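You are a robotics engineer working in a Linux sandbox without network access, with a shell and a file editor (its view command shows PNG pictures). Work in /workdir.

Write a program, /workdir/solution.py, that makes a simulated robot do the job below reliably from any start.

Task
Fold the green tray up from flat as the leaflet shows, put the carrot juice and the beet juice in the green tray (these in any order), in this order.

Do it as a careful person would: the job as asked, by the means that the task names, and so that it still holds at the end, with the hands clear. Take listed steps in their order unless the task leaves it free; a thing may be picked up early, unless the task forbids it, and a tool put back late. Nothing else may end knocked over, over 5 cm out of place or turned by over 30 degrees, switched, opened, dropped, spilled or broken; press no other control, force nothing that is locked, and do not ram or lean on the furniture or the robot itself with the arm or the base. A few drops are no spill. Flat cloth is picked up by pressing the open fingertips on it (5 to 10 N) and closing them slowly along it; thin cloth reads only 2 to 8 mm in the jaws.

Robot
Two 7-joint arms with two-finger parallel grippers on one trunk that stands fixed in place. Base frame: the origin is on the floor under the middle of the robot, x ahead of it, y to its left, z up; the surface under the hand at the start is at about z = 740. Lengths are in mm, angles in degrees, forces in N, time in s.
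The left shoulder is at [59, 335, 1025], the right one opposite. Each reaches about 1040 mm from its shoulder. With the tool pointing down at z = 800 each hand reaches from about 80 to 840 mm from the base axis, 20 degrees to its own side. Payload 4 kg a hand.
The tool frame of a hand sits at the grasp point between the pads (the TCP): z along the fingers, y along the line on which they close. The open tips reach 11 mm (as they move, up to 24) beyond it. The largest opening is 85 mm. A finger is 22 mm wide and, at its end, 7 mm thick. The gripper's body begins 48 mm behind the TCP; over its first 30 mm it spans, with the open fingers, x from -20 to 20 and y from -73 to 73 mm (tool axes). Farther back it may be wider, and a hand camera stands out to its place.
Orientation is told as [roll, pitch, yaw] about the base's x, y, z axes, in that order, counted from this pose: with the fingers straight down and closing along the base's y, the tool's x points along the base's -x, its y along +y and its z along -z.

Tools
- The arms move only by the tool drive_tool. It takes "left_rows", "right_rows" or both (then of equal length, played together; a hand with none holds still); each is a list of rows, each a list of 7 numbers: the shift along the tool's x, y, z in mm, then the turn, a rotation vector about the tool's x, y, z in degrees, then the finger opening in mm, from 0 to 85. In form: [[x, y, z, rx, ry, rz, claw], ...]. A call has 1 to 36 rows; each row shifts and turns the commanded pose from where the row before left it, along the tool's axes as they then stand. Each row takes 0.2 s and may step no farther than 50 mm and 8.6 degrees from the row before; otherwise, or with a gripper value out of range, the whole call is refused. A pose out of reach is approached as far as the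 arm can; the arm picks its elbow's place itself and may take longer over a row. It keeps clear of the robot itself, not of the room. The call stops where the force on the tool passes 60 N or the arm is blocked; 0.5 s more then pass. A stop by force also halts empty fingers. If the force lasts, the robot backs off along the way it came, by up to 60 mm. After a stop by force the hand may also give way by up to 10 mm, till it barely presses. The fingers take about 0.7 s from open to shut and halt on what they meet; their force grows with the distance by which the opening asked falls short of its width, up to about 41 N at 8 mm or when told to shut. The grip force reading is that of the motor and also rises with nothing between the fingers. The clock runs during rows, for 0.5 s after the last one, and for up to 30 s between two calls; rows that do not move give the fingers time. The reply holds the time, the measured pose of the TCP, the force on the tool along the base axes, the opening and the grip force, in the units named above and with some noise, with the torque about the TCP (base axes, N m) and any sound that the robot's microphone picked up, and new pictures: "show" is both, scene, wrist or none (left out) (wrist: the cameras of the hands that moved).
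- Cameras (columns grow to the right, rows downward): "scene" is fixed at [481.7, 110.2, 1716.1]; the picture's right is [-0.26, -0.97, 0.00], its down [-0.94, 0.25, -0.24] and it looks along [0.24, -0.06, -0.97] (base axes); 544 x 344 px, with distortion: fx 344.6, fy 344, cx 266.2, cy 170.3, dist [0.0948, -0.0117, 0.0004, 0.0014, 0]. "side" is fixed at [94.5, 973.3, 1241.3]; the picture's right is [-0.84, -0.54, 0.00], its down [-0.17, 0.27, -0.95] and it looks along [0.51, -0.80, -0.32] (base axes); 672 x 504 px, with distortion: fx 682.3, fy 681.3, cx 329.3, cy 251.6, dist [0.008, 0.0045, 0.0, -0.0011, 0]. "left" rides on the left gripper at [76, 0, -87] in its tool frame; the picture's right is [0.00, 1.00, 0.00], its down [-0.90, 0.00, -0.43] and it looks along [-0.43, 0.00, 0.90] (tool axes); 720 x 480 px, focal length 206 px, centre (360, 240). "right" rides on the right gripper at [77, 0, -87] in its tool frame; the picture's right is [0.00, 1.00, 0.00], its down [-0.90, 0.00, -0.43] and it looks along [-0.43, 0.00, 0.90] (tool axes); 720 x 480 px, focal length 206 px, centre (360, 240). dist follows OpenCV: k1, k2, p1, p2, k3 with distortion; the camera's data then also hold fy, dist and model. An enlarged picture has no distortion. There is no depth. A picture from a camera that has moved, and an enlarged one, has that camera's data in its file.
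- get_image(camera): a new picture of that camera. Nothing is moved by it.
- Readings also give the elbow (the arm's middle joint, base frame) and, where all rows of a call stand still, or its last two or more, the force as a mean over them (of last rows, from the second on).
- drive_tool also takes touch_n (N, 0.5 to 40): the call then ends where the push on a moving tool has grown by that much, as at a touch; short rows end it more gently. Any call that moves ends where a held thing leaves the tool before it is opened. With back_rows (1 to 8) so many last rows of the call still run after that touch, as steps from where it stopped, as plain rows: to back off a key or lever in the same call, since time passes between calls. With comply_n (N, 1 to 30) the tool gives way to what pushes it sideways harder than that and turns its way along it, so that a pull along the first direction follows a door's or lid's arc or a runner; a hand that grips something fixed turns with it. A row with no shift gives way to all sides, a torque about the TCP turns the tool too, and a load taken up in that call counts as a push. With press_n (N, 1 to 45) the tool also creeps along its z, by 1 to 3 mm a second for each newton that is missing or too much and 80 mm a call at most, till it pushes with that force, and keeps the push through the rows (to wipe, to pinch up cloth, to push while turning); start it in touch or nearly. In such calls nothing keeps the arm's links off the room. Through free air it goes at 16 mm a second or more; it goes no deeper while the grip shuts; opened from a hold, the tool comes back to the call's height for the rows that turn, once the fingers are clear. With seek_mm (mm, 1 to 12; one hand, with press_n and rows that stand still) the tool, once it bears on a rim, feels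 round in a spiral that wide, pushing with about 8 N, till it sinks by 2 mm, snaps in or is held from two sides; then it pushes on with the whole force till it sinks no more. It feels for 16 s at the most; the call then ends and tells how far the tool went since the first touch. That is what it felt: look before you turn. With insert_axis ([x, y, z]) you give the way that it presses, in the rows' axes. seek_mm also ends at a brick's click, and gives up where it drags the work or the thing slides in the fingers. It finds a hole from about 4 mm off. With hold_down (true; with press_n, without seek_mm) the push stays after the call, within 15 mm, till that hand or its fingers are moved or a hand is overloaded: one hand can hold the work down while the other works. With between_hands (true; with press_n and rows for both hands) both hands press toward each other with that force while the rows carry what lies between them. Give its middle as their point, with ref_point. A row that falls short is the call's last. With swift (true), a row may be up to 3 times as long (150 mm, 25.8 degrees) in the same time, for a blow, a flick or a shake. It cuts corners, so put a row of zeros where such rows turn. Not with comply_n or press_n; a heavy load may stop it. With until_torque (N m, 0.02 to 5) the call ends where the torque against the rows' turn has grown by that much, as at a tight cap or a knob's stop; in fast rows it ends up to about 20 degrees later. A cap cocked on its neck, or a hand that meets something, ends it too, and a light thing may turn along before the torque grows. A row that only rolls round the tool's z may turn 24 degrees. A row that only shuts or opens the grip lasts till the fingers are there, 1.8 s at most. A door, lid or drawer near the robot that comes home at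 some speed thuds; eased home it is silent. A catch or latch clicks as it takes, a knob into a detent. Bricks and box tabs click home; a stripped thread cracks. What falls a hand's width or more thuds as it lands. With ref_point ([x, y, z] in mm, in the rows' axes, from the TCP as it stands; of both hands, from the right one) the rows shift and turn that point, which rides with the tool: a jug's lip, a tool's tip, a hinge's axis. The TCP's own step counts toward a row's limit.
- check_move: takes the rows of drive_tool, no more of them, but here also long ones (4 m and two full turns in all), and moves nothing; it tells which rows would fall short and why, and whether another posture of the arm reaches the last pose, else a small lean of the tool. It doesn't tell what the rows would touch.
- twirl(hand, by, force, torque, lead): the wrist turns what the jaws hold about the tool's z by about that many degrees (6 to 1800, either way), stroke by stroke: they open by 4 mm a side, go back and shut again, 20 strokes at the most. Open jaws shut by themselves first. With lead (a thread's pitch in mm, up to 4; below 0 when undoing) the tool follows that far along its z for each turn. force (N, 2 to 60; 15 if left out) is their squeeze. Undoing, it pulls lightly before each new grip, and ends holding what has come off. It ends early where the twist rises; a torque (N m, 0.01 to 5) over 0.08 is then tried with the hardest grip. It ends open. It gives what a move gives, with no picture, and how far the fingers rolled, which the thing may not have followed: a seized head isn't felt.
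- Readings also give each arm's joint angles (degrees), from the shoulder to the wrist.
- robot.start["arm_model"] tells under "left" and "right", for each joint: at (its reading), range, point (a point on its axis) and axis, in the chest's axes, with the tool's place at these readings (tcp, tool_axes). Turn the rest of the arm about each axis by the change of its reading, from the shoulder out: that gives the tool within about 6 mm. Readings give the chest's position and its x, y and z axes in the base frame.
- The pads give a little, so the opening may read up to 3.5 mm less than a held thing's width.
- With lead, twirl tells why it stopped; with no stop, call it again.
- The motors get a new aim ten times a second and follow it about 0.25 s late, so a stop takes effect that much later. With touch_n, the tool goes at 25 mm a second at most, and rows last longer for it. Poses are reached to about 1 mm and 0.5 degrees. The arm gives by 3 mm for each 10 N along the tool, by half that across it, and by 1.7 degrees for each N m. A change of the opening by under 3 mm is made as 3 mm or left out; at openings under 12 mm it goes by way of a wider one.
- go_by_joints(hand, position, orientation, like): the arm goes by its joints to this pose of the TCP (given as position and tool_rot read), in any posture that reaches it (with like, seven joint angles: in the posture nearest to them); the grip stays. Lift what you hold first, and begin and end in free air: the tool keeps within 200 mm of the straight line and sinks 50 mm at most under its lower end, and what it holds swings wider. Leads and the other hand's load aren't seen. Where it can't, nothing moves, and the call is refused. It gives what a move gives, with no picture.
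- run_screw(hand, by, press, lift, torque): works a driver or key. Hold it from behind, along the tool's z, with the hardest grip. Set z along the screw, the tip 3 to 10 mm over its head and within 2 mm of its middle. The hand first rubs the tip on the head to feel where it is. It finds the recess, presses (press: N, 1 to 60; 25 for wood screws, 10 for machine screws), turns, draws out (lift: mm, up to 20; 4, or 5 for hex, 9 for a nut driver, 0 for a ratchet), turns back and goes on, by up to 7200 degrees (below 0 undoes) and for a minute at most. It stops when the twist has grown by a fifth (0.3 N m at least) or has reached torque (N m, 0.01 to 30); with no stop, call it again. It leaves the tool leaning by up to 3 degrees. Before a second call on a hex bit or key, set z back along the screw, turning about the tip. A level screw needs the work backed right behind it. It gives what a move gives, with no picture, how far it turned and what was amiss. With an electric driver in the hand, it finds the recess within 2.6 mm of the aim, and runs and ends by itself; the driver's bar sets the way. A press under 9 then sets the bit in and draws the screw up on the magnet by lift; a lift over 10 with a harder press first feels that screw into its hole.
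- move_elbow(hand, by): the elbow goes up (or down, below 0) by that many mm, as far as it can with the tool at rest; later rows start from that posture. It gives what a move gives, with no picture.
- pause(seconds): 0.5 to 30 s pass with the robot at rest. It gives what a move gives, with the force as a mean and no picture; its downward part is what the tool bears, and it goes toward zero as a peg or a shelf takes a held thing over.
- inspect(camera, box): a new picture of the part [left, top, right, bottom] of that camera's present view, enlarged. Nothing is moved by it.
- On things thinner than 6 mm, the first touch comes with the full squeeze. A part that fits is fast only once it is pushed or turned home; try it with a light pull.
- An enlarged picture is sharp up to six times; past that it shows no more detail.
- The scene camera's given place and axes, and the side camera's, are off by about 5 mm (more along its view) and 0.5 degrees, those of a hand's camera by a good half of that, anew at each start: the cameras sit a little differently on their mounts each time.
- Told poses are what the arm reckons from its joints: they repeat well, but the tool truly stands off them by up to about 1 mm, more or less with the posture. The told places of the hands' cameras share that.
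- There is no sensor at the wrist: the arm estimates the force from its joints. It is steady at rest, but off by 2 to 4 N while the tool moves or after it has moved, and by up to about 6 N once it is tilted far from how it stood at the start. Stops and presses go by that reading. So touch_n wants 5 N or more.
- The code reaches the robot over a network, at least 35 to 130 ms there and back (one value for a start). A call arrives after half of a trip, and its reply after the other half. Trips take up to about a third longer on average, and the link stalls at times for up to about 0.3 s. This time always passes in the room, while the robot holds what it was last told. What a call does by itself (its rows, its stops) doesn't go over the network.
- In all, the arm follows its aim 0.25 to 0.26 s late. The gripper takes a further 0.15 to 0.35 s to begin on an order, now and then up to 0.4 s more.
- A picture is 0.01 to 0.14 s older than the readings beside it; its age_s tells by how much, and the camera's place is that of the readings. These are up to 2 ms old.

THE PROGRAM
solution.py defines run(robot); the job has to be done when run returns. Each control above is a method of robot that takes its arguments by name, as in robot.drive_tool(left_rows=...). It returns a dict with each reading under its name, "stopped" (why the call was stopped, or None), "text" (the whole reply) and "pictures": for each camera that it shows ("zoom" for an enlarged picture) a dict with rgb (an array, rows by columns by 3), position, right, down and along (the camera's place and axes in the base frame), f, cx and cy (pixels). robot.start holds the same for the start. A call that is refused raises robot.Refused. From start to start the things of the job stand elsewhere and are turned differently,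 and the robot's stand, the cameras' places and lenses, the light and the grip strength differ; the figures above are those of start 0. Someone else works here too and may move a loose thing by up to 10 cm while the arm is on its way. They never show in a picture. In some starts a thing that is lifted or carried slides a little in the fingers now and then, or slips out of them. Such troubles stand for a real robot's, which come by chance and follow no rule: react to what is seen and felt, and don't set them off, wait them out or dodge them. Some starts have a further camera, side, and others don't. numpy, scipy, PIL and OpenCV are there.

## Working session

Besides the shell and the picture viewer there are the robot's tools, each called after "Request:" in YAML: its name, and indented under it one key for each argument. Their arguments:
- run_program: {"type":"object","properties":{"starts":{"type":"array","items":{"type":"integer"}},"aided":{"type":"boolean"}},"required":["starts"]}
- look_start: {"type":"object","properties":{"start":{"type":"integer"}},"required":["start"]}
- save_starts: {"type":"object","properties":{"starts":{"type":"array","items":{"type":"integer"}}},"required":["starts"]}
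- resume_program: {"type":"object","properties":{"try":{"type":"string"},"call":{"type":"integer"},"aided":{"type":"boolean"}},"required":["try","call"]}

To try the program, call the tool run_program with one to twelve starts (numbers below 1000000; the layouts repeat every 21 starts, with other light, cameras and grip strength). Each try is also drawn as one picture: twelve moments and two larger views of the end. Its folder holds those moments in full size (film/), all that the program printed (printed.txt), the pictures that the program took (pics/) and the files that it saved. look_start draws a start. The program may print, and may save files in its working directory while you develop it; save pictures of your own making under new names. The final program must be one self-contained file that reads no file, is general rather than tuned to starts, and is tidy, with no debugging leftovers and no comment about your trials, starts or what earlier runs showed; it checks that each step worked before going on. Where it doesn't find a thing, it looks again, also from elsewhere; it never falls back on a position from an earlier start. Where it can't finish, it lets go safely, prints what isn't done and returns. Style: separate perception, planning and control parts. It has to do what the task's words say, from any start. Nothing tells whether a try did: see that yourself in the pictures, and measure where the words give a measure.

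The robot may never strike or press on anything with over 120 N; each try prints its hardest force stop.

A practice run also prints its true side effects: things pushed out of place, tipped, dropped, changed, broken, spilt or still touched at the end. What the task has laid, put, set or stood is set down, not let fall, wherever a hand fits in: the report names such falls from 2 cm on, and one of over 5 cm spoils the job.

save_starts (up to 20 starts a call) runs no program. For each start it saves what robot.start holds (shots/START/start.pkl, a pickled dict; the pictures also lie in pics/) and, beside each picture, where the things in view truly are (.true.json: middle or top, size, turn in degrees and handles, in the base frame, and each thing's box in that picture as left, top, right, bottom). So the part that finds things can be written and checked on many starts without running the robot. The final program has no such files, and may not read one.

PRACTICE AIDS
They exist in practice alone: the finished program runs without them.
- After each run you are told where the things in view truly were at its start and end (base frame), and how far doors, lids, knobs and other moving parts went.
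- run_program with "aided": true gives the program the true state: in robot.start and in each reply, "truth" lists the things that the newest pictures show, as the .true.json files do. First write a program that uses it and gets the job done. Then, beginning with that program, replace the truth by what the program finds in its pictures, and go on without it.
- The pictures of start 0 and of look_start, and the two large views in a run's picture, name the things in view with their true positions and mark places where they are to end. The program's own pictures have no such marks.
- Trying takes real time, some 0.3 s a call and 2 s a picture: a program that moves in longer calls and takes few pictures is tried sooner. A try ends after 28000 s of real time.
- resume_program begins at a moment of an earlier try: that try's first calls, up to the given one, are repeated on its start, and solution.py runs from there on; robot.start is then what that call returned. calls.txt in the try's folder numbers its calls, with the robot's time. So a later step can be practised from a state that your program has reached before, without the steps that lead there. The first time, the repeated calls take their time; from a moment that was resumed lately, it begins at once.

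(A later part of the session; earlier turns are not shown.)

```bash
cd /workdir && ls && wc -l src/*.py && cat dev/build.sh && cat src/00_head.py src/10_models.py
```

```text
dev
m.png
m_lay0.png
m_lay1.png
m_scene0.png
m_scene1.png
pics
runs
shots
solution.py
src
start0
  121 src/00_head.py
  218 src/10_models.py
  133 src/20_view.py
  159 src/21_tray.py
   62 src/22_table.py
   96 src/23_bottle.py
   99 src/24_eyes.py
  241 src/30_steps.py
  146 src/31_room.py
   67 src/32_bottles.py
  131 src/40_arms.py
  256 src/50_job.py
 1729 total
#!/bin/bash
# build.sh [final] : concatenates src (and the development wrapper) into solution.py
cd /workdir
python3 - "$@" <<'P'
import glob,sys
s='\n'.join(open(f).read() for f in sorted(glob.glob('src/*.py')))
if sys.argv[1:2]!=['final']: s+=open('dev/dbg.py').read()+'\n'+'\n'.join(sys.argv[1:])+'\n'
open('solution.py','w').write(s); compile(s,'solution.py','exec')
P
"""Folds the green tray up from its flat blank and stands both juice bottles in it.

One hand presses the tray's floor on the table while the other folds: long walls, ears, then
each end rolled over the ears until its tabs catch.  Every step is checked in the pictures
against a model of the folded card and is repeated where it did not take.

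Lengths are in mm, angles in degrees, forces in N.  The tray's own frame has u along its
length towards the robot's right, v across it away from the robot, and z up from the table.
"""
import re
from collections import namedtuple
from functools import partial

import cv2
import numpy as np
from scipy.spatial.transform import Rotation

HANDS = ("left", "right")
U, V, Z = np.eye(3)


class GiveUp(Exception):
    """The job cannot be finished."""


class Setback(Exception):
    """A step did not go as planned and has to be begun again."""


# ======================================================================== geometry

def sin(degrees):
    return np.sin(np.radians(degrees))


def cos(degrees):
    return np.cos(np.radians(degrees))


def dot(a, b):
    return (a * b).sum(-1)


def unit(v):
    return v / np.maximum(np.linalg.norm(v, axis=-1, keepdims=True), 1e-9)


def heading(degrees):
    return np.array([cos(degrees), sin(degrees), 0.0])


def azimuth(v):
    return np.degrees(np.arctan2(v[..., 1], v[..., 0]))


def angle_between(a, b):
    return np.degrees(np.arccos(np.clip(dot(a, b), -1, 1)))


def angle_about(a, b, axis):
    return np.degrees(np.arctan2(dot(np.cross(a, b), axis), dot(a, b)))


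def turn(axis, degrees):
    """Rotation matrix, or a stack of them for an array of angles."""
    return Rotation.from_rotvec(np.multiply.outer(np.radians(degrees), unit(axis))).as_matrix()


def grid(*axes):
    return np.stack(np.meshgrid(*axes, indexing="ij"), -1).reshape(-1, len(axes)).astype(float)


def along_outline(polygon, spacing):
    """Evenly spread points on a closed polygon and the direction of the side each lies on."""
    points, directions = [], []
    for a, b in zip(polygon, np.roll(polygon, -1, 0)):
        count = int(round(np.linalg.norm(b - a) / spacing))
        points += [a + (b - a) * (i + 0.5) / count for i in range(count)]
        directions += [unit(b - a)] * count
    return np.reshape(points, (-1, 3)), np.reshape(directions, (-1, 3))


def tool_axes(camera_side, lean_towards=U, lean=0.0):
    """Tool axes with the fingers down, the camera on the given side and the wrist leant over."""
    upright = np.column_stack([camera_side, np.cross(-Z, camera_side), -Z])
    return turn(np.cross(Z, lean_towards), lean) @ upright


FINGERS_DOWN = tool_axes(-U)


def axes_from_reading(roll_pitch_yaw):
    return Rotation.from_euler("xyz", roll_pitch_yaw, degrees=True).as_matrix() @ FINGERS_DOWN


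def reading_from_axes(axes):
    return Rotation.from_matrix(axes @ FINGERS_DOWN.T).as_euler("xyz", degrees=True)


class Pose(namedtuple("Pose", "point axes opening")):
    def shifted(self, by):
        return self._replace(point=self.point + by)

    def drawn_back(self, by):
        return self.shifted(-by * self.axes[:, 2])

    def opened(self, opening):
        return self._replace(opening=opening)

    def at_least(self, height):
        return self.shifted(max(height - self.point[2], 0) * Z)

    def gap(self, other):
        """Distance and angle to another pose."""
        turned = Rotation.from_matrix(self.axes.T @ other.axes).magnitude()
        return np.linalg.norm(other.point - self.point), np.degrees(turned)

    def towards(self, other, share):
        turned = Rotation.from_rotvec(share * Rotation.from_matrix(self.axes.T @ other.axes).as_rotvec())
        return Pose(self.point + share * (other.point - self.point), self.axes @ turned.as_matrix(), other.opening)


# ======================================================================== models

CARD = 1.6                      # thickness of the card
HALF_LENGTH, HALF_WIDTH = 90.5, 55.7
WALL = 51.5                     # height of a long wall
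EAR_CREASE = 88.3
END_PANELS = {"outer": 51.9, "top": 4.5, "inner": 50.1}     # lengths of an end's walls and the strip between them
END_FLAP = sum(END_PANELS.values())

Panel = namedtuple("Panel", "parent crease outward outline")


def blank_panels():
    """The panels of the flat blank, parents first, keyed by kind and side."""
    def shape(su, sv, corners):
        return np.array([[su * u, sv * v, 0.0] for u, v in corners])

    def both_halves(corners):
        return corners + [(u, -v) for u, v in reversed(corners)]

    floor = both_halves([(-HALF_LENGTH, HALF_WIDTH), (HALF_LENGTH, HALF_WIDTH)])
    panels = {"floor": Panel(None, None, None, shape(1, 1, floor))}
    wall = [(-EAR_CREASE, HALF_WIDTH), (-EAR_CREASE, 107.2), (EAR_CREASE, 107.2), (EAR_CREASE, HALF_WIDTH)]
    ear = [(EAR_CREASE, 58.3), (EAR_CREASE, 106), (113, 104.5), (139.4, 90.5), (139.4, 62.3), (135.4, 58.3)]
    for sv in (-1, 1):
        panels["wall", sv] = Panel("floor", sv * HALF_WIDTH * V, sv * V, shape(1, sv, wall))
        for su in (-1, 1):
            panels["ear", su, sv] = Panel(("wall", sv), su * EAR_CREASE * U, su * U, shape(su, sv, ear))
    end = {"outer": [(HALF_LENGTH, 56.5), (142.4, 56.5)],
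           "top": [(142.4, 54.5), (146.9, 54.5)],
           "inner": [(146.9, 53.3), (HALF_LENGTH + END_FLAP, 50.5)]}
    for su in (-1, 1):
        parent = "floor"
        for kind, corners in end.items():
            panels[kind, su] = Panel(parent, su * corners[0][0] * U, su * U, shape(su, 1, both_halves(corners)))
            parent = (kind, su)
    return panels


PANELS = blank_panels()
CREASES = [key for key in PANELS if key != "floor"]


class Tray:
    """Where the tray lies and how far each crease is folded."""

    def __init__(self, level, values):
        self.level = level
        self.values = dict.fromkeys(CREASES, 0.0) | values

    def __getitem__(self, key):
        return self.values[key]

    def changed(self, values):
        return Tray(self.level, self.values | values)

    @property
    def place(self):
        return np.array([self["x"], self["y"], self["yaw"]])

    @property
    def origin(self):
        return np.array([self["x"], self["y"], self.level])

    @property
    def axes(self):
        return turn(Z, self["yaw"])

    def local(self, points):
        return (points - self.origin) @ self.axes

    def to_base(self, pose):
        return Pose(self.origin + self.axes @ pose.point, self.axes @ pose.axes, pose.opening)

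    def panel_frames(self):
        """For each panel the rotation and shift that take its flat outline to the base frame."""
        frames = {"floor": (self.axes, self.origin + CARD / 2 * Z)}
        for key in CREASES:
            panel = PANELS[key]
            axes, shift = frames[panel.parent]
            folded = axes @ turn(np.cross(panel.outward, Z), self[key])
            frames[key] = (folded, shift + (axes - folded) @ panel.crease)
        return frames

    def outlines(self):
        return [PANELS[key].outline @ axes.T + shift for key, (axes, shift) in self.panel_frames().items()]

    def rim(self, spacing=25.0):
        """Points round all panels, in the tray's frame."""
        points = np.vstack([np.vstack([o, along_outline(o, spacing)[0]]) for o in self.outlines()])
        return self.local(points)

    def distance(self, points):
        """Distance to the walls of the finished tray."""
        u, v, z = np.moveaxis(np.abs(self.local(points)), -1, 0)
        aside = np.abs(np.maximum(u - (HALF_LENGTH - 2), v - HALF_WIDTH)) - 3
        return np.hypot(aside.clip(0), (z - WALL - CARD).clip(0))

    def holds(self, bottle):
        u, v, _ = np.abs(self.local(bottle.foot))
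        return bottle.upright and u < HALF_LENGTH - 20 and v < HALF_WIDTH - 18


JUICES = ("carrot", "beet")
BOTTLE_RADIUS, BOTTLE_HEIGHT = 26.0, 132.0
BOTTLE_PARTS = {"body": ((0, 24.5), (3, 26), (84, 26)),        # rings as height and radius
                "shoulder": ((84, 26), (93, 26), (116, 16)),
                "cap": ((118, 18.5), (132, 18.5))}


class Bottle(namedtuple("Bottle", "foot axis")):
    @classmethod
    def standing(cls, level, x, y):
        return cls(np.array([x, y, level]), Z)

    @classmethod
    def lying(cls, level, x, y, direction):
        axis = heading(direction)
        return cls(np.array([x, y, level + BOTTLE_RADIUS]) - axis * BOTTLE_HEIGHT / 2, axis)

    @property
    def upright(self):
        return self.axis[2] > 0.7

    @property
    def middle(self):
        return self.foot + self.axis * BOTTLE_HEIGHT / 2

    def sides(self, angles):
        """Directions square to the axis; for a lying bottle, angle 0 is straight up."""
        return turn(self.axis, angles) @ unit(np.cross(self.axis, np.cross(U if self.upright else Z, self.axis)))

    def surfaces(self):
        """Points on each part."""
        ring = self.sides(np.arange(0, 360, 20))
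        return {part: np.vstack([self.foot + height * self.axis + radius * ring for height, radius in rings])
                for part, rings in BOTTLE_PARTS.items()}

    def distance(self, points):
        along = (points - self.middle) @ self.axis
        radial = np.linalg.norm(points - self.middle - along[..., None] * self.axis, axis=-1) - BOTTLE_RADIUS
        axial = np.abs(along) - BOTTLE_HEIGHT / 2
        return np.hypot(radial.clip(0), axial.clip(0)) + np.maximum(radial, axial).clip(None, 0)


PAD_HALF_WIDTH, PAD_THICKNESS = 11.0, 7.0


def finger_reach(opening):
    """How far the fingertips stand beyond the tool's centre: the fingers swing on links."""
    link, shut = 57.15, sin(-6)
    return 24 - link * (np.sqrt(1 - shut ** 2) - np.sqrt(1 - (shut + opening / 2 / link) ** 2))


def tips_at(point, axes, opening):
    """The pose that puts the middle between the fingertips at a point."""
    return Pose(point - finger_reach(opening) * axes[:, 2], axes, opening)


def camera_point(pose):
    return pose.point + pose.axes @ [76, 0, -87]


def hand_spheres(pose):
    """Centres and radii of spheres that cover fingers, camera and wrist."""
    tip, half = finger_reach(pose.opening), pose.opening / 2
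    spheres = [(0, 0, -70, 28), (0, 0, -108, 42), (0, 0, -155, 48), (0, 0, -205, 48), (0, 0, -255, 48),
               (0, 0, -305, 52), (84, 0, -98, 27), (55, 0, -114, 13)]
    for side in (-1, 1):
        spheres += [(0, side * (half + 3), tip - 9, 11), (0, side * (half + 4), tip - 28, 12),
                    (0, side * (0.85 * half + 20), tip - 54, 17), (0, side * (46 + 0.22 * half), -60, 20),
                    (62, side * 20, -168, 31)]
    spheres = np.array(spheres, float)
    return pose.point[..., None, :] + spheres[:, :3] @ np.swapaxes(pose.axes, -1, -2), spheres[:, 3]


SHOULDER = np.array([60.0, 333.0, 1025.0])      # of the left arm; the right one is its mirror image
UPPER_ARM, FOREARM, WRIST_TO_TOOL = 421.0, 314.0, 309.5
JOINT_LIMITS = np.array([175, 126, 175, 145, 175, 117, 175.0])
MIRROR = {"left": np.ones(3), "right": np.array([1.0, -1.0, 1.0])}


def arm_posture(hand, pose, swivel):
    """Joint angles for a pose with the elbow swung outwards by swivel, and the reach to spare."""
    mirror = MIRROR[hand]
    y, z = pose.axes[..., 1] * mirror * mirror[1], pose.axes[..., 2] * mirror
    wrist = pose.point * mirror - WRIST_TO_TOOL * z - SHOULDER
    distance = np.linalg.norm(wrist, axis=-1, keepdims=True)
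    line, length = wrist / distance, np.minimum(distance, UPPER_ARM + FOREARM - 0.5)
    ahead = (UPPER_ARM ** 2 - FOREARM ** 2 + length ** 2) / (2 * length)
    up = unit(Z - line * line[..., 2:])
    aside = np.sqrt(np.maximum(UPPER_ARM ** 2 - ahead ** 2, 0))
    elbow = ahead * line + aside * (cos(swivel) * up + sin(swivel) * np.cross(up, line))
    upper, fore = unit(elbow), unit(length * line - elbow)
    axis2, axis4, axis6 = unit(np.cross(Z, upper)), unit(np.cross(upper, fore)), unit(np.cross(fore, z))
    joints = [-azimuth(upper), angle_between(upper, Z), angle_about(axis2, axis4, upper), angle_between(upper, fore),
              angle_about(axis4, axis6, fore), angle_between(fore, z), angle_about(axis6, -y, z)]
    return np.stack(joints, -1), UPPER_ARM + FOREARM - distance[..., 0]


def measured_pose(reading, hand):
    return Pose(np.array(reading[hand + "_position"], float), axes_from_reading(reading[hand + "_tool_rot"]),
                float(np.clip(reading[hand + "_opening"], 0, 85)))


def robot_spheres(reading):
    """Spheres that cover both arms as they stand in a reading."""
    centres, radii = [], []
    for hand in HANDS:
        pose = measured_pose(reading, hand)
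        elbow, wrist = np.array(reading[hand + "_elbow"]), pose.point - WRIST_TO_TOOL * pose.axes[:, 2]
        arm = np.vstack([np.linspace(wrist, elbow, 8), np.linspace(elbow, SHOULDER * MIRROR[hand], 9)])
        spheres, sizes = hand_spheres(pose)
        centres += [spheres, arm]
        radii += [sizes, np.full(len(arm), 68.0)]
    return np.vstack(centres), np.concatenate(radii)
```

```bash
cd /workdir && cat src/20_view.py src/21_tray.py src/22_table.py
```

```text
# ======================================================================== perception: pictures

SUBPIXEL = 4        # binary places of the coordinates handed to OpenCV's drawing functions


def fixed_point(pixels):
    return np.round(np.clip(pixels, -9000, 9000) * 2 ** SUBPIXEL).astype(np.int32)


def sample(image, pixels, outside=0.0):
    """Bilinear look-up at an array of pixel positions (rows x columns x 2)."""
    return cv2.remap(image, pixels.astype(np.float32), None, cv2.INTER_LINEAR, borderValue=outside)


class Camera:
    """What has been learnt about one camera: its mounting error and its colour cast."""

    def __init__(self, name):
        self.name = name
        self.mount = np.zeros(6)    # shift along and turn about the camera's own axes
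        self.mount_spread = (3, 3, 3, 0.3, 0.3, 0.3) if name in HANDS else (5, 5, 8, 0.5, 0.5, 0.5)
        self.cast = np.zeros(3)     # added to the logarithms of red, green and blue


class View:
    """One picture with its camera, its colour features and the part that the robot may cover."""

    def __init__(self, camera, picture, reading):
        self.camera, self.picture = camera, picture
        self.told_axes = np.column_stack([picture[k] for k in ("right", "down", "along")])
        rgb = picture["rgb"].astype(np.float32)
        self.shape = rgb.shape[:2]
        self.contrast = rgb[..., 1] - rgb[..., 0]
        self.logs = np.log(cv2.GaussianBlur(rgb, (0, 0), 0.7) + 5)
        self.covered = self.sphere_mask(*robot_spheres(reading))
        self.hidden = self.covered.copy()       # by the robot or by a bottle
        self.classify()

    def classify(self):
        """Rates each pixel from -1 (not the card) to 1 (the card); 0 where it may be hidden."""
        self.red, self.green, self.blue = np.moveaxis(self.logs + self.camera.cast.astype(np.float32), -1, 0)
        greenness = np.clip((self.green - self.red - 0.11) / 0.14, -1, 1)
        self.woody = (self.red - self.blue > 0.3) & (self.red > np.log(90))
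        self.card = np.where(self.hidden & ~self.woody, np.where(greenness > 0.6, greenness, 0), greenness)

    @property
    def position(self):
        return self.picture["position"] + self.told_axes @ self.camera.mount[:3]

    def project(self, points):
        """Pixel positions and depths of points, with the camera's mounting error taken out."""
        axes = self.told_axes @ Rotation.from_rotvec(self.camera.mount[3:], degrees=True).as_matrix()
        local = (points - self.position) @ axes
        depth = np.maximum(local[..., 2], 5.0)
        x, y = local[..., 0] / depth, local[..., 1] / depth
        if self.picture.get("dist") is not None:
            k1, k2, p1, p2, k3 = self.picture["dist"]
            r2 = np.minimum(x * x + y * y, 2.0)
            gain = 1 + r2 * (k1 + r2 * (k2 + r2 * k3))
            x, y = (x * gain + 2 * p1 * x * y + p2 * (r2 + 2 * x * x),
                    y * gain + p1 * (r2 + 2 * y * y) + 2 * p2 * x * y)
        column = self.picture["cx"] + self.picture["f"] * x
        row = self.picture["cy"] + self.picture.get("fy", self.picture["f"]) * y
        return np.stack([column, row], -1) - 0.5, local[..., 2]

    def pixels(self, points):
        return self.project(points)[0]

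    def sphere_mask(self, centres, radii):
        mask = np.zeros(self.shape, np.uint8)
        for centre, radius in zip(centres, radii + 3):
            ray = centre - self.position
            distance = np.linalg.norm(ray)
            if distance < 1.2 * radius:
                continue
            rim = turn(ray, np.arange(0, 360, 24)) @ unit(np.cross(ray, [0.3, 0.5, 0.1]))
            pixels, depth = self.project(centre + rim * radius / np.sqrt(1 - (radius / distance) ** 2))
            if depth.min() > 5:
                cv2.fillConvexPoly(mask, fixed_point(pixels), 1, shift=SUBPIXEL)
        return mask > 0


def pattern_search(score, start, steps, rounds):
    """Climbs a score one coordinate at a time, halving the steps whenever none helps."""
    best, steps = np.array(start, float), np.array(steps, float)
    best_score = score(best)
    for _ in range(rounds):
        for _ in range(12):
            before = best_score
            for change in np.vstack([np.diag(steps), -np.diag(steps)]):
                value = score(best + change)
                if value > best_score:
                    best, best_score = best + change, value
            if best_score == before:
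                break
        steps = steps / 2
    return best, best_score


class Chart:
    """A square grid of cells on the table's plane."""

    LOW, SIZE = np.array([100.0, -700.0]), np.array([1100.0, 1400.0])

    def __init__(self, level, cell):
        self.cell = cell
        self.shape = tuple((self.SIZE / cell).astype(int))
        cells = grid(np.arange(self.shape[0]), np.arange(self.shape[1])).reshape(*self.shape, 2)
        self.points = np.dstack([self.LOW + cells * cell, np.full(self.shape, level)])

    def cells(self, points):
        """Column and row of points."""
        return ((points[..., :2] - self.LOW) / self.cell)[..., ::-1]

    def lay(self, view, image, outside=0.0):
        pixels, depth = view.project(self.points)
        return np.where(depth > 20, sample(image.astype(np.float32), pixels, outside), outside).astype(np.float32)

    def read(self, image, points):
        column, row = np.moveaxis(np.round(self.cells(points)).astype(int), -1, 0)
        return image[np.clip(row, 0, self.shape[0] - 1), np.clip(column, 0, self.shape[1] - 1)]

    def draw(self, polygons):
        mask = np.zeros(self.shape, np.uint8)
        for polygon in polygons:
            cv2.fillConvexPoly(mask, fixed_point(self.cells(polygon)), 1, shift=SUBPIXEL)
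        return mask


def disc(radius):
    return cv2.getStructuringElement(cv2.MORPH_ELLIPSE, (2 * radius + 1, 2 * radius + 1))


# ======================================================================== perception: the tray

PLACE = ("x", "y", "yaw")
CARD_GREEN = (0.40, 0.36)       # log ratios of green to red and to blue in neutral light
EDGE_SAMPLES = {key: along_outline(panel.outline, 5.0) for key, panel in PANELS.items()}


def facing_frames(view, tray):
    """Panel frames moved to the card's face that looks at the camera."""
    eye, frames = view.position, {}
    for key, (axes, shift) in tray.panel_frames().items():
        frames[key] = (axes, shift + CARD / 2 * np.sign((eye - shift) @ axes[:, 2]) * axes[:, 2])
    return frames


def tray_silhouette(view, tray):
    outlines = [PANELS[key].outline @ axes.T + shift for key, (axes, shift) in facing_frames(view, tray).items()]
    pixels = fixed_point(view.pixels(np.vstack(outlines)))
    mask = np.zeros(view.shape, np.uint8)
    for polygon in np.split(pixels, np.cumsum([len(o) for o in outlines])[:-1]):
        cv2.fillConvexPoly(mask, polygon, 1, shift=SUBPIXEL)
    return mask


def overlap(views, tray):
    """Green pixels less other pixels inside the tray's silhouette."""
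    total = 0.0
    for view in views:
        mask = tray_silhouette(view, tray)
        total += cv2.mean(view.card, mask)[0] * cv2.countNonZero(mask)
    return total


def agreement(views, tray):
    """From -1 to 1: how green the silhouette is and how little green lies right round it."""
    inside, around = [], []
    for view in views:
        mask = tray_silhouette(view, tray)
        inside.append(view.card[(cv2.erode(mask, disc(1)) > 0) & ~view.hidden])
        around.append(view.card[(cv2.dilate(mask, disc(6)) > cv2.dilate(mask, disc(2))) & ~view.hidden])
    inside, around = np.concatenate(inside), np.concatenate(around)
    return min(inside.mean(), (1 - around.clip(0).mean() * 3)) if min(len(inside), len(around)) > 100 else -1.0


def search_tray(views, tray):
    """Finds the tray, folded as given, anywhere on the table."""
    chart = Chart(tray.level, 4.0)
    green = sum(chart.lay(view, view.card) for view in views)
    best, half = (-np.inf, None), 58
    middle = chart.points[half, half]
    for yaw in np.arange(tray["yaw"] - 90, tray["yaw"] + 90, 4.0):
        shape = chart.draw(tray.changed({"x": middle[0], "y": middle[1], "yaw": yaw}).outlines())
        shape = shape[:2 * half + 1, :2 * half + 1].astype(np.float32)
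        border = cv2.dilate(shape, disc(5)) - shape
        match = cv2.filter2D(green, -1, shape / shape.sum() - border / border.sum(), borderType=cv2.BORDER_CONSTANT)
        _, value, _, (column, row) = cv2.minMaxLoc(match)
        if value > best[0]:
            best = (value, (*chart.points[row, column, :2], yaw))
    return fit_silhouette(views, tray.changed(dict(zip(PLACE, best[1]))), dict.fromkeys(PLACE, 4.0))


def fit_silhouette(views, tray, steps):
    """Adjusts the named values, in steps of the given sizes, till the silhouette fits best."""
    def with_values(values):
        return tray.changed(dict(zip(steps, values)))

    start = [tray[key] for key in steps]
    return with_values(pattern_search(lambda v: overlap(views, with_values(v)), start, list(steps.values()), 3)[0])


def choose_outcomes(views, tray, outcomes):
    """From each list of possible crease angles takes what fits best; in a tie, what is nearest."""
    for choices in outcomes:
        scores = np.array([overlap(views, tray.changed(choice)) for choice in choices])
        changes = np.array([sum(abs(angle - tray[key]) for key, angle in choice.items()) for choice in choices])
        tray = tray.changed(choices[(scores - changes * np.ptp(scores) / 2000).argmax()])
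    return tray


def edge_points(view, tray, nudge=0.0):
    """Pixel positions of the sample points on all panels' edges, moved along the edges by nudge."""
    frames = facing_frames(view, tray)
    return view.pixels(np.vstack([(points + nudge * directions) @ frames[key][0].T + frames[key][1]
                                  for key, (points, directions) in EDGE_SAMPLES.items()]))


def find_edges(view, tray, search):
    """Which edge samples lie on the silhouette, their normals, and where the green really ends."""
    pixels = edge_points(view, tray)
    normals = unit(edge_points(view, tray, 1.0) - pixels)[:, ::-1] * [1, -1]
    offsets = np.arange(-search - 2, search + 2.1, 0.5)
    mask = tray_silhouette(view, tray).astype(np.float32)
    ends = sample(mask, pixels[:, None] + np.array([-2.5, 2.5])[:, None] * normals[:, None])
    normals = normals * np.where(ends[:, :1] >= ends[:, 1:], 1, -1)
    lines = pixels[:, None] + offsets[:, None] * normals[:, None]
    free = sample(view.hidden.astype(np.float32), lines, 1.0).max(1) == 0
    card, contrast = sample(view.card, lines), sample(view.contrast, lines)
    drop = card[:, :-8] - card[:, 8:] - 0.02 * np.abs(offsets[4:-4])
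    window = drop.argmax(1)[:, None] + np.arange(9)
    profile = np.take_along_axis(contrast, window, 1)
    green, other = profile[:, :2].mean(1), profile[:, -2:].mean(1)
    share = np.clip((profile - other[:, None]) / np.maximum(green - other, 1)[:, None], 0, 1)
    found = offsets[window[:, 0]] + 0.5 * (share.sum(1) - 0.5)
    keep = free & (np.abs(ends[:, 0] - ends[:, 1]) > 0.9) & (drop.max(1) > 1.0) & (green - other > 8)
    return keep, normals[keep], (pixels + found[:, None] * normals)[keep]


def fit_edges(views, tray, spreads, cameras=()):
    """Least-squares fit of the outline to the green edges.

    spreads names the tray's values to adjust and how far each may be off; the mounts of the
    given cameras are adjusted as well.
    """
    prior = np.array([tray[key] for key in spreads] + [0.0] * 6 * len(cameras))
    spread = np.array(list(spreads.values()) + [s for camera in cameras for s in camera.mount_spread])
    values = np.concatenate([prior[:len(spreads)], *[camera.mount for camera in cameras]])

    def apply(values):
        for camera, mount in zip(cameras, values[len(spreads):].reshape(-1, 6)):
            camera.mount = mount
        return tray.changed(dict(zip(spreads, values)))

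    for search in (7, 5, 3, 2):
        edges = [find_edges(view, apply(values), search) for view in views]

        def misses(values):
            state = apply(values)
            return np.concatenate([dot(edge_points(view, state)[keep] - found, normals)
                                   for view, (keep, normals, found) in zip(views, edges)])

        miss = misses(values)
        slopes = np.column_stack([(misses(values + 0.05 * e) - miss) / 0.05 for e in np.eye(len(values))])
        change = np.zeros(len(values))
        for _ in range(4):
            weight = 1 / (1 + ((miss + slopes @ change) / (0.3 * search)) ** 2)
            change = -np.linalg.solve(slopes.T @ (slopes * weight[:, None]) + np.diag(spread ** -2),
                                      slopes.T @ (miss * weight) + (values - prior) / spread ** 2)
        values = values + change
    return apply(values)


def refit_tray(views, tray, outcomes=()):
    """Fits place and creases anew; creases named in outcomes may have changed by any amount."""
    tray = fit_silhouette(views, choose_outcomes(views, tray, outcomes), dict.fromkeys(PLACE, 2.0))
    tray = choose_outcomes(views, tray, outcomes)
    loose = [key for choices in outcomes for key in choices[0]] + [("wall", -1), ("wall", 1)]
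    spreads = {key: 8.0 if key in loose else 3.0 for key in CREASES if key in loose or tray[key]}
    return fit_edges(views, tray, dict.fromkeys(PLACE, 10.0) | spreads)


def balance_colours(view, tray):
    """Learns a camera's colour cast from the green of the card."""
    inside = (cv2.erode(tray_silhouette(view, tray), disc(2)) > 0) & ~view.hidden & (view.card > -0.5)
    if inside.sum() > 300:
        red, green, blue = np.median(view.logs[inside], 0)
        view.camera.cast = np.clip([green - red - CARD_GREEN[0], 0, green - blue - CARD_GREEN[1]], -0.25, 0.25)
        view.classify()


# ======================================================================== perception: the table

class Table:
    """The table's top and what stands on it, from a picture of the scene camera."""

    def __init__(self, view, tray):
        self.level = tray.level
        self.chart = chart = Chart(tray.level, 3.0)
        self.view = view
        card = cv2.dilate(chart.lay(view, tray_silhouette(view, tray)).astype(np.uint8), disc(3))
        seen = chart.lay(view, view.covered, 1.0) == 0
        wood = self.wood_like(seen & (cv2.dilate(card, disc(10)) > card))
        wood = cv2.morphologyEx(wood.astype(np.uint8), cv2.MORPH_OPEN, disc(3))
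        _, labels = cv2.connectedComponents(wood | card)
        wood[labels != chart.read(labels, tray.origin)] = 0
        self.edges = self.near_edges(wood)
        far = np.linalg.norm(chart.points - tray.origin, axis=-1) > 260
        self.things = (self.inside(chart.points) > 12) & (wood == 0) & (card == 0) & (seen | far)
        self.leave_out([])

    def wood_like(self, beside):
        """Cells of the colour that prevails beside the tray."""
        view = self.view
        warmth, tint, red = (cv2.GaussianBlur(self.chart.lay(view, image), (0, 0), 1.0) for image in
                             (view.red - view.blue, view.red + view.blue - 2 * view.green, view.logs[..., 0]))
        usual = np.percentile(warmth[beside], 60)
        slack = np.where(red > np.log(245), 0.22, 0.075)        # overexposed wood looks paler
        return (warmth > usual - slack) & (warmth < usual + 0.25) & (np.abs(tint - np.median(tint[beside])) < 0.12)

    def near_edges(self, wood):
        """Outward normal and offset of the two edges that meet in the corner nearest the robot."""
        points = self.chart.points[wood > cv2.erode(wood, disc(1))]

        def edge(direction):
            offsets = points @ heading(direction)
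            bins = np.arange(offsets.max() - 150, offsets.max() + 1, 1.5)
            support = (np.abs(offsets - bins[:, None]) < 3).sum(1) - 0.5 * (offsets > bins[:, None] + 6).sum(1)
            return support.max(), heading(direction), bins[support.argmax()]

        front = max(np.arange(150, 240, 1.0), key=lambda a: edge(a)[0] + edge(a - 90)[0])
        return [edge(front)[1:], edge(front - 90)[1:]]

    def leave_out(self, bottles):
        """Works out the distance to the things without these bottles, which are tracked by themselves."""
        mask = np.zeros(self.view.shape, np.uint8)
        for bottle in bottles:
            part, drawing = draw_bottle(self.view, bottle)
            mask[part] |= drawing
        self.things &= cv2.dilate(self.chart.lay(self.view, mask > 0), disc(5)) == 0
        things = cv2.morphologyEx(self.things.astype(np.uint8), cv2.MORPH_OPEN, disc(2))
        outside, inside = (cv2.distanceTransform(m, cv2.DIST_L2, 5) for m in (1 - things, things))
        self.distances = (outside - inside) * self.chart.cell

    def inside(self, points):
        """How far points lie within the table's near edges."""
        return np.minimum(*[offset - points @ normal for normal, offset in self.edges])

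    def distance(self, points):
        """Distance to the things, taken to be 80 mm high at their rims and to rise steeply to 280 mm."""
        aside, height = self.chart.read(self.distances, points), points[..., 2] - self.level
        return np.maximum(np.maximum(aside, height - 280), (height - 80 + 2 * aside) / np.sqrt(5))
```

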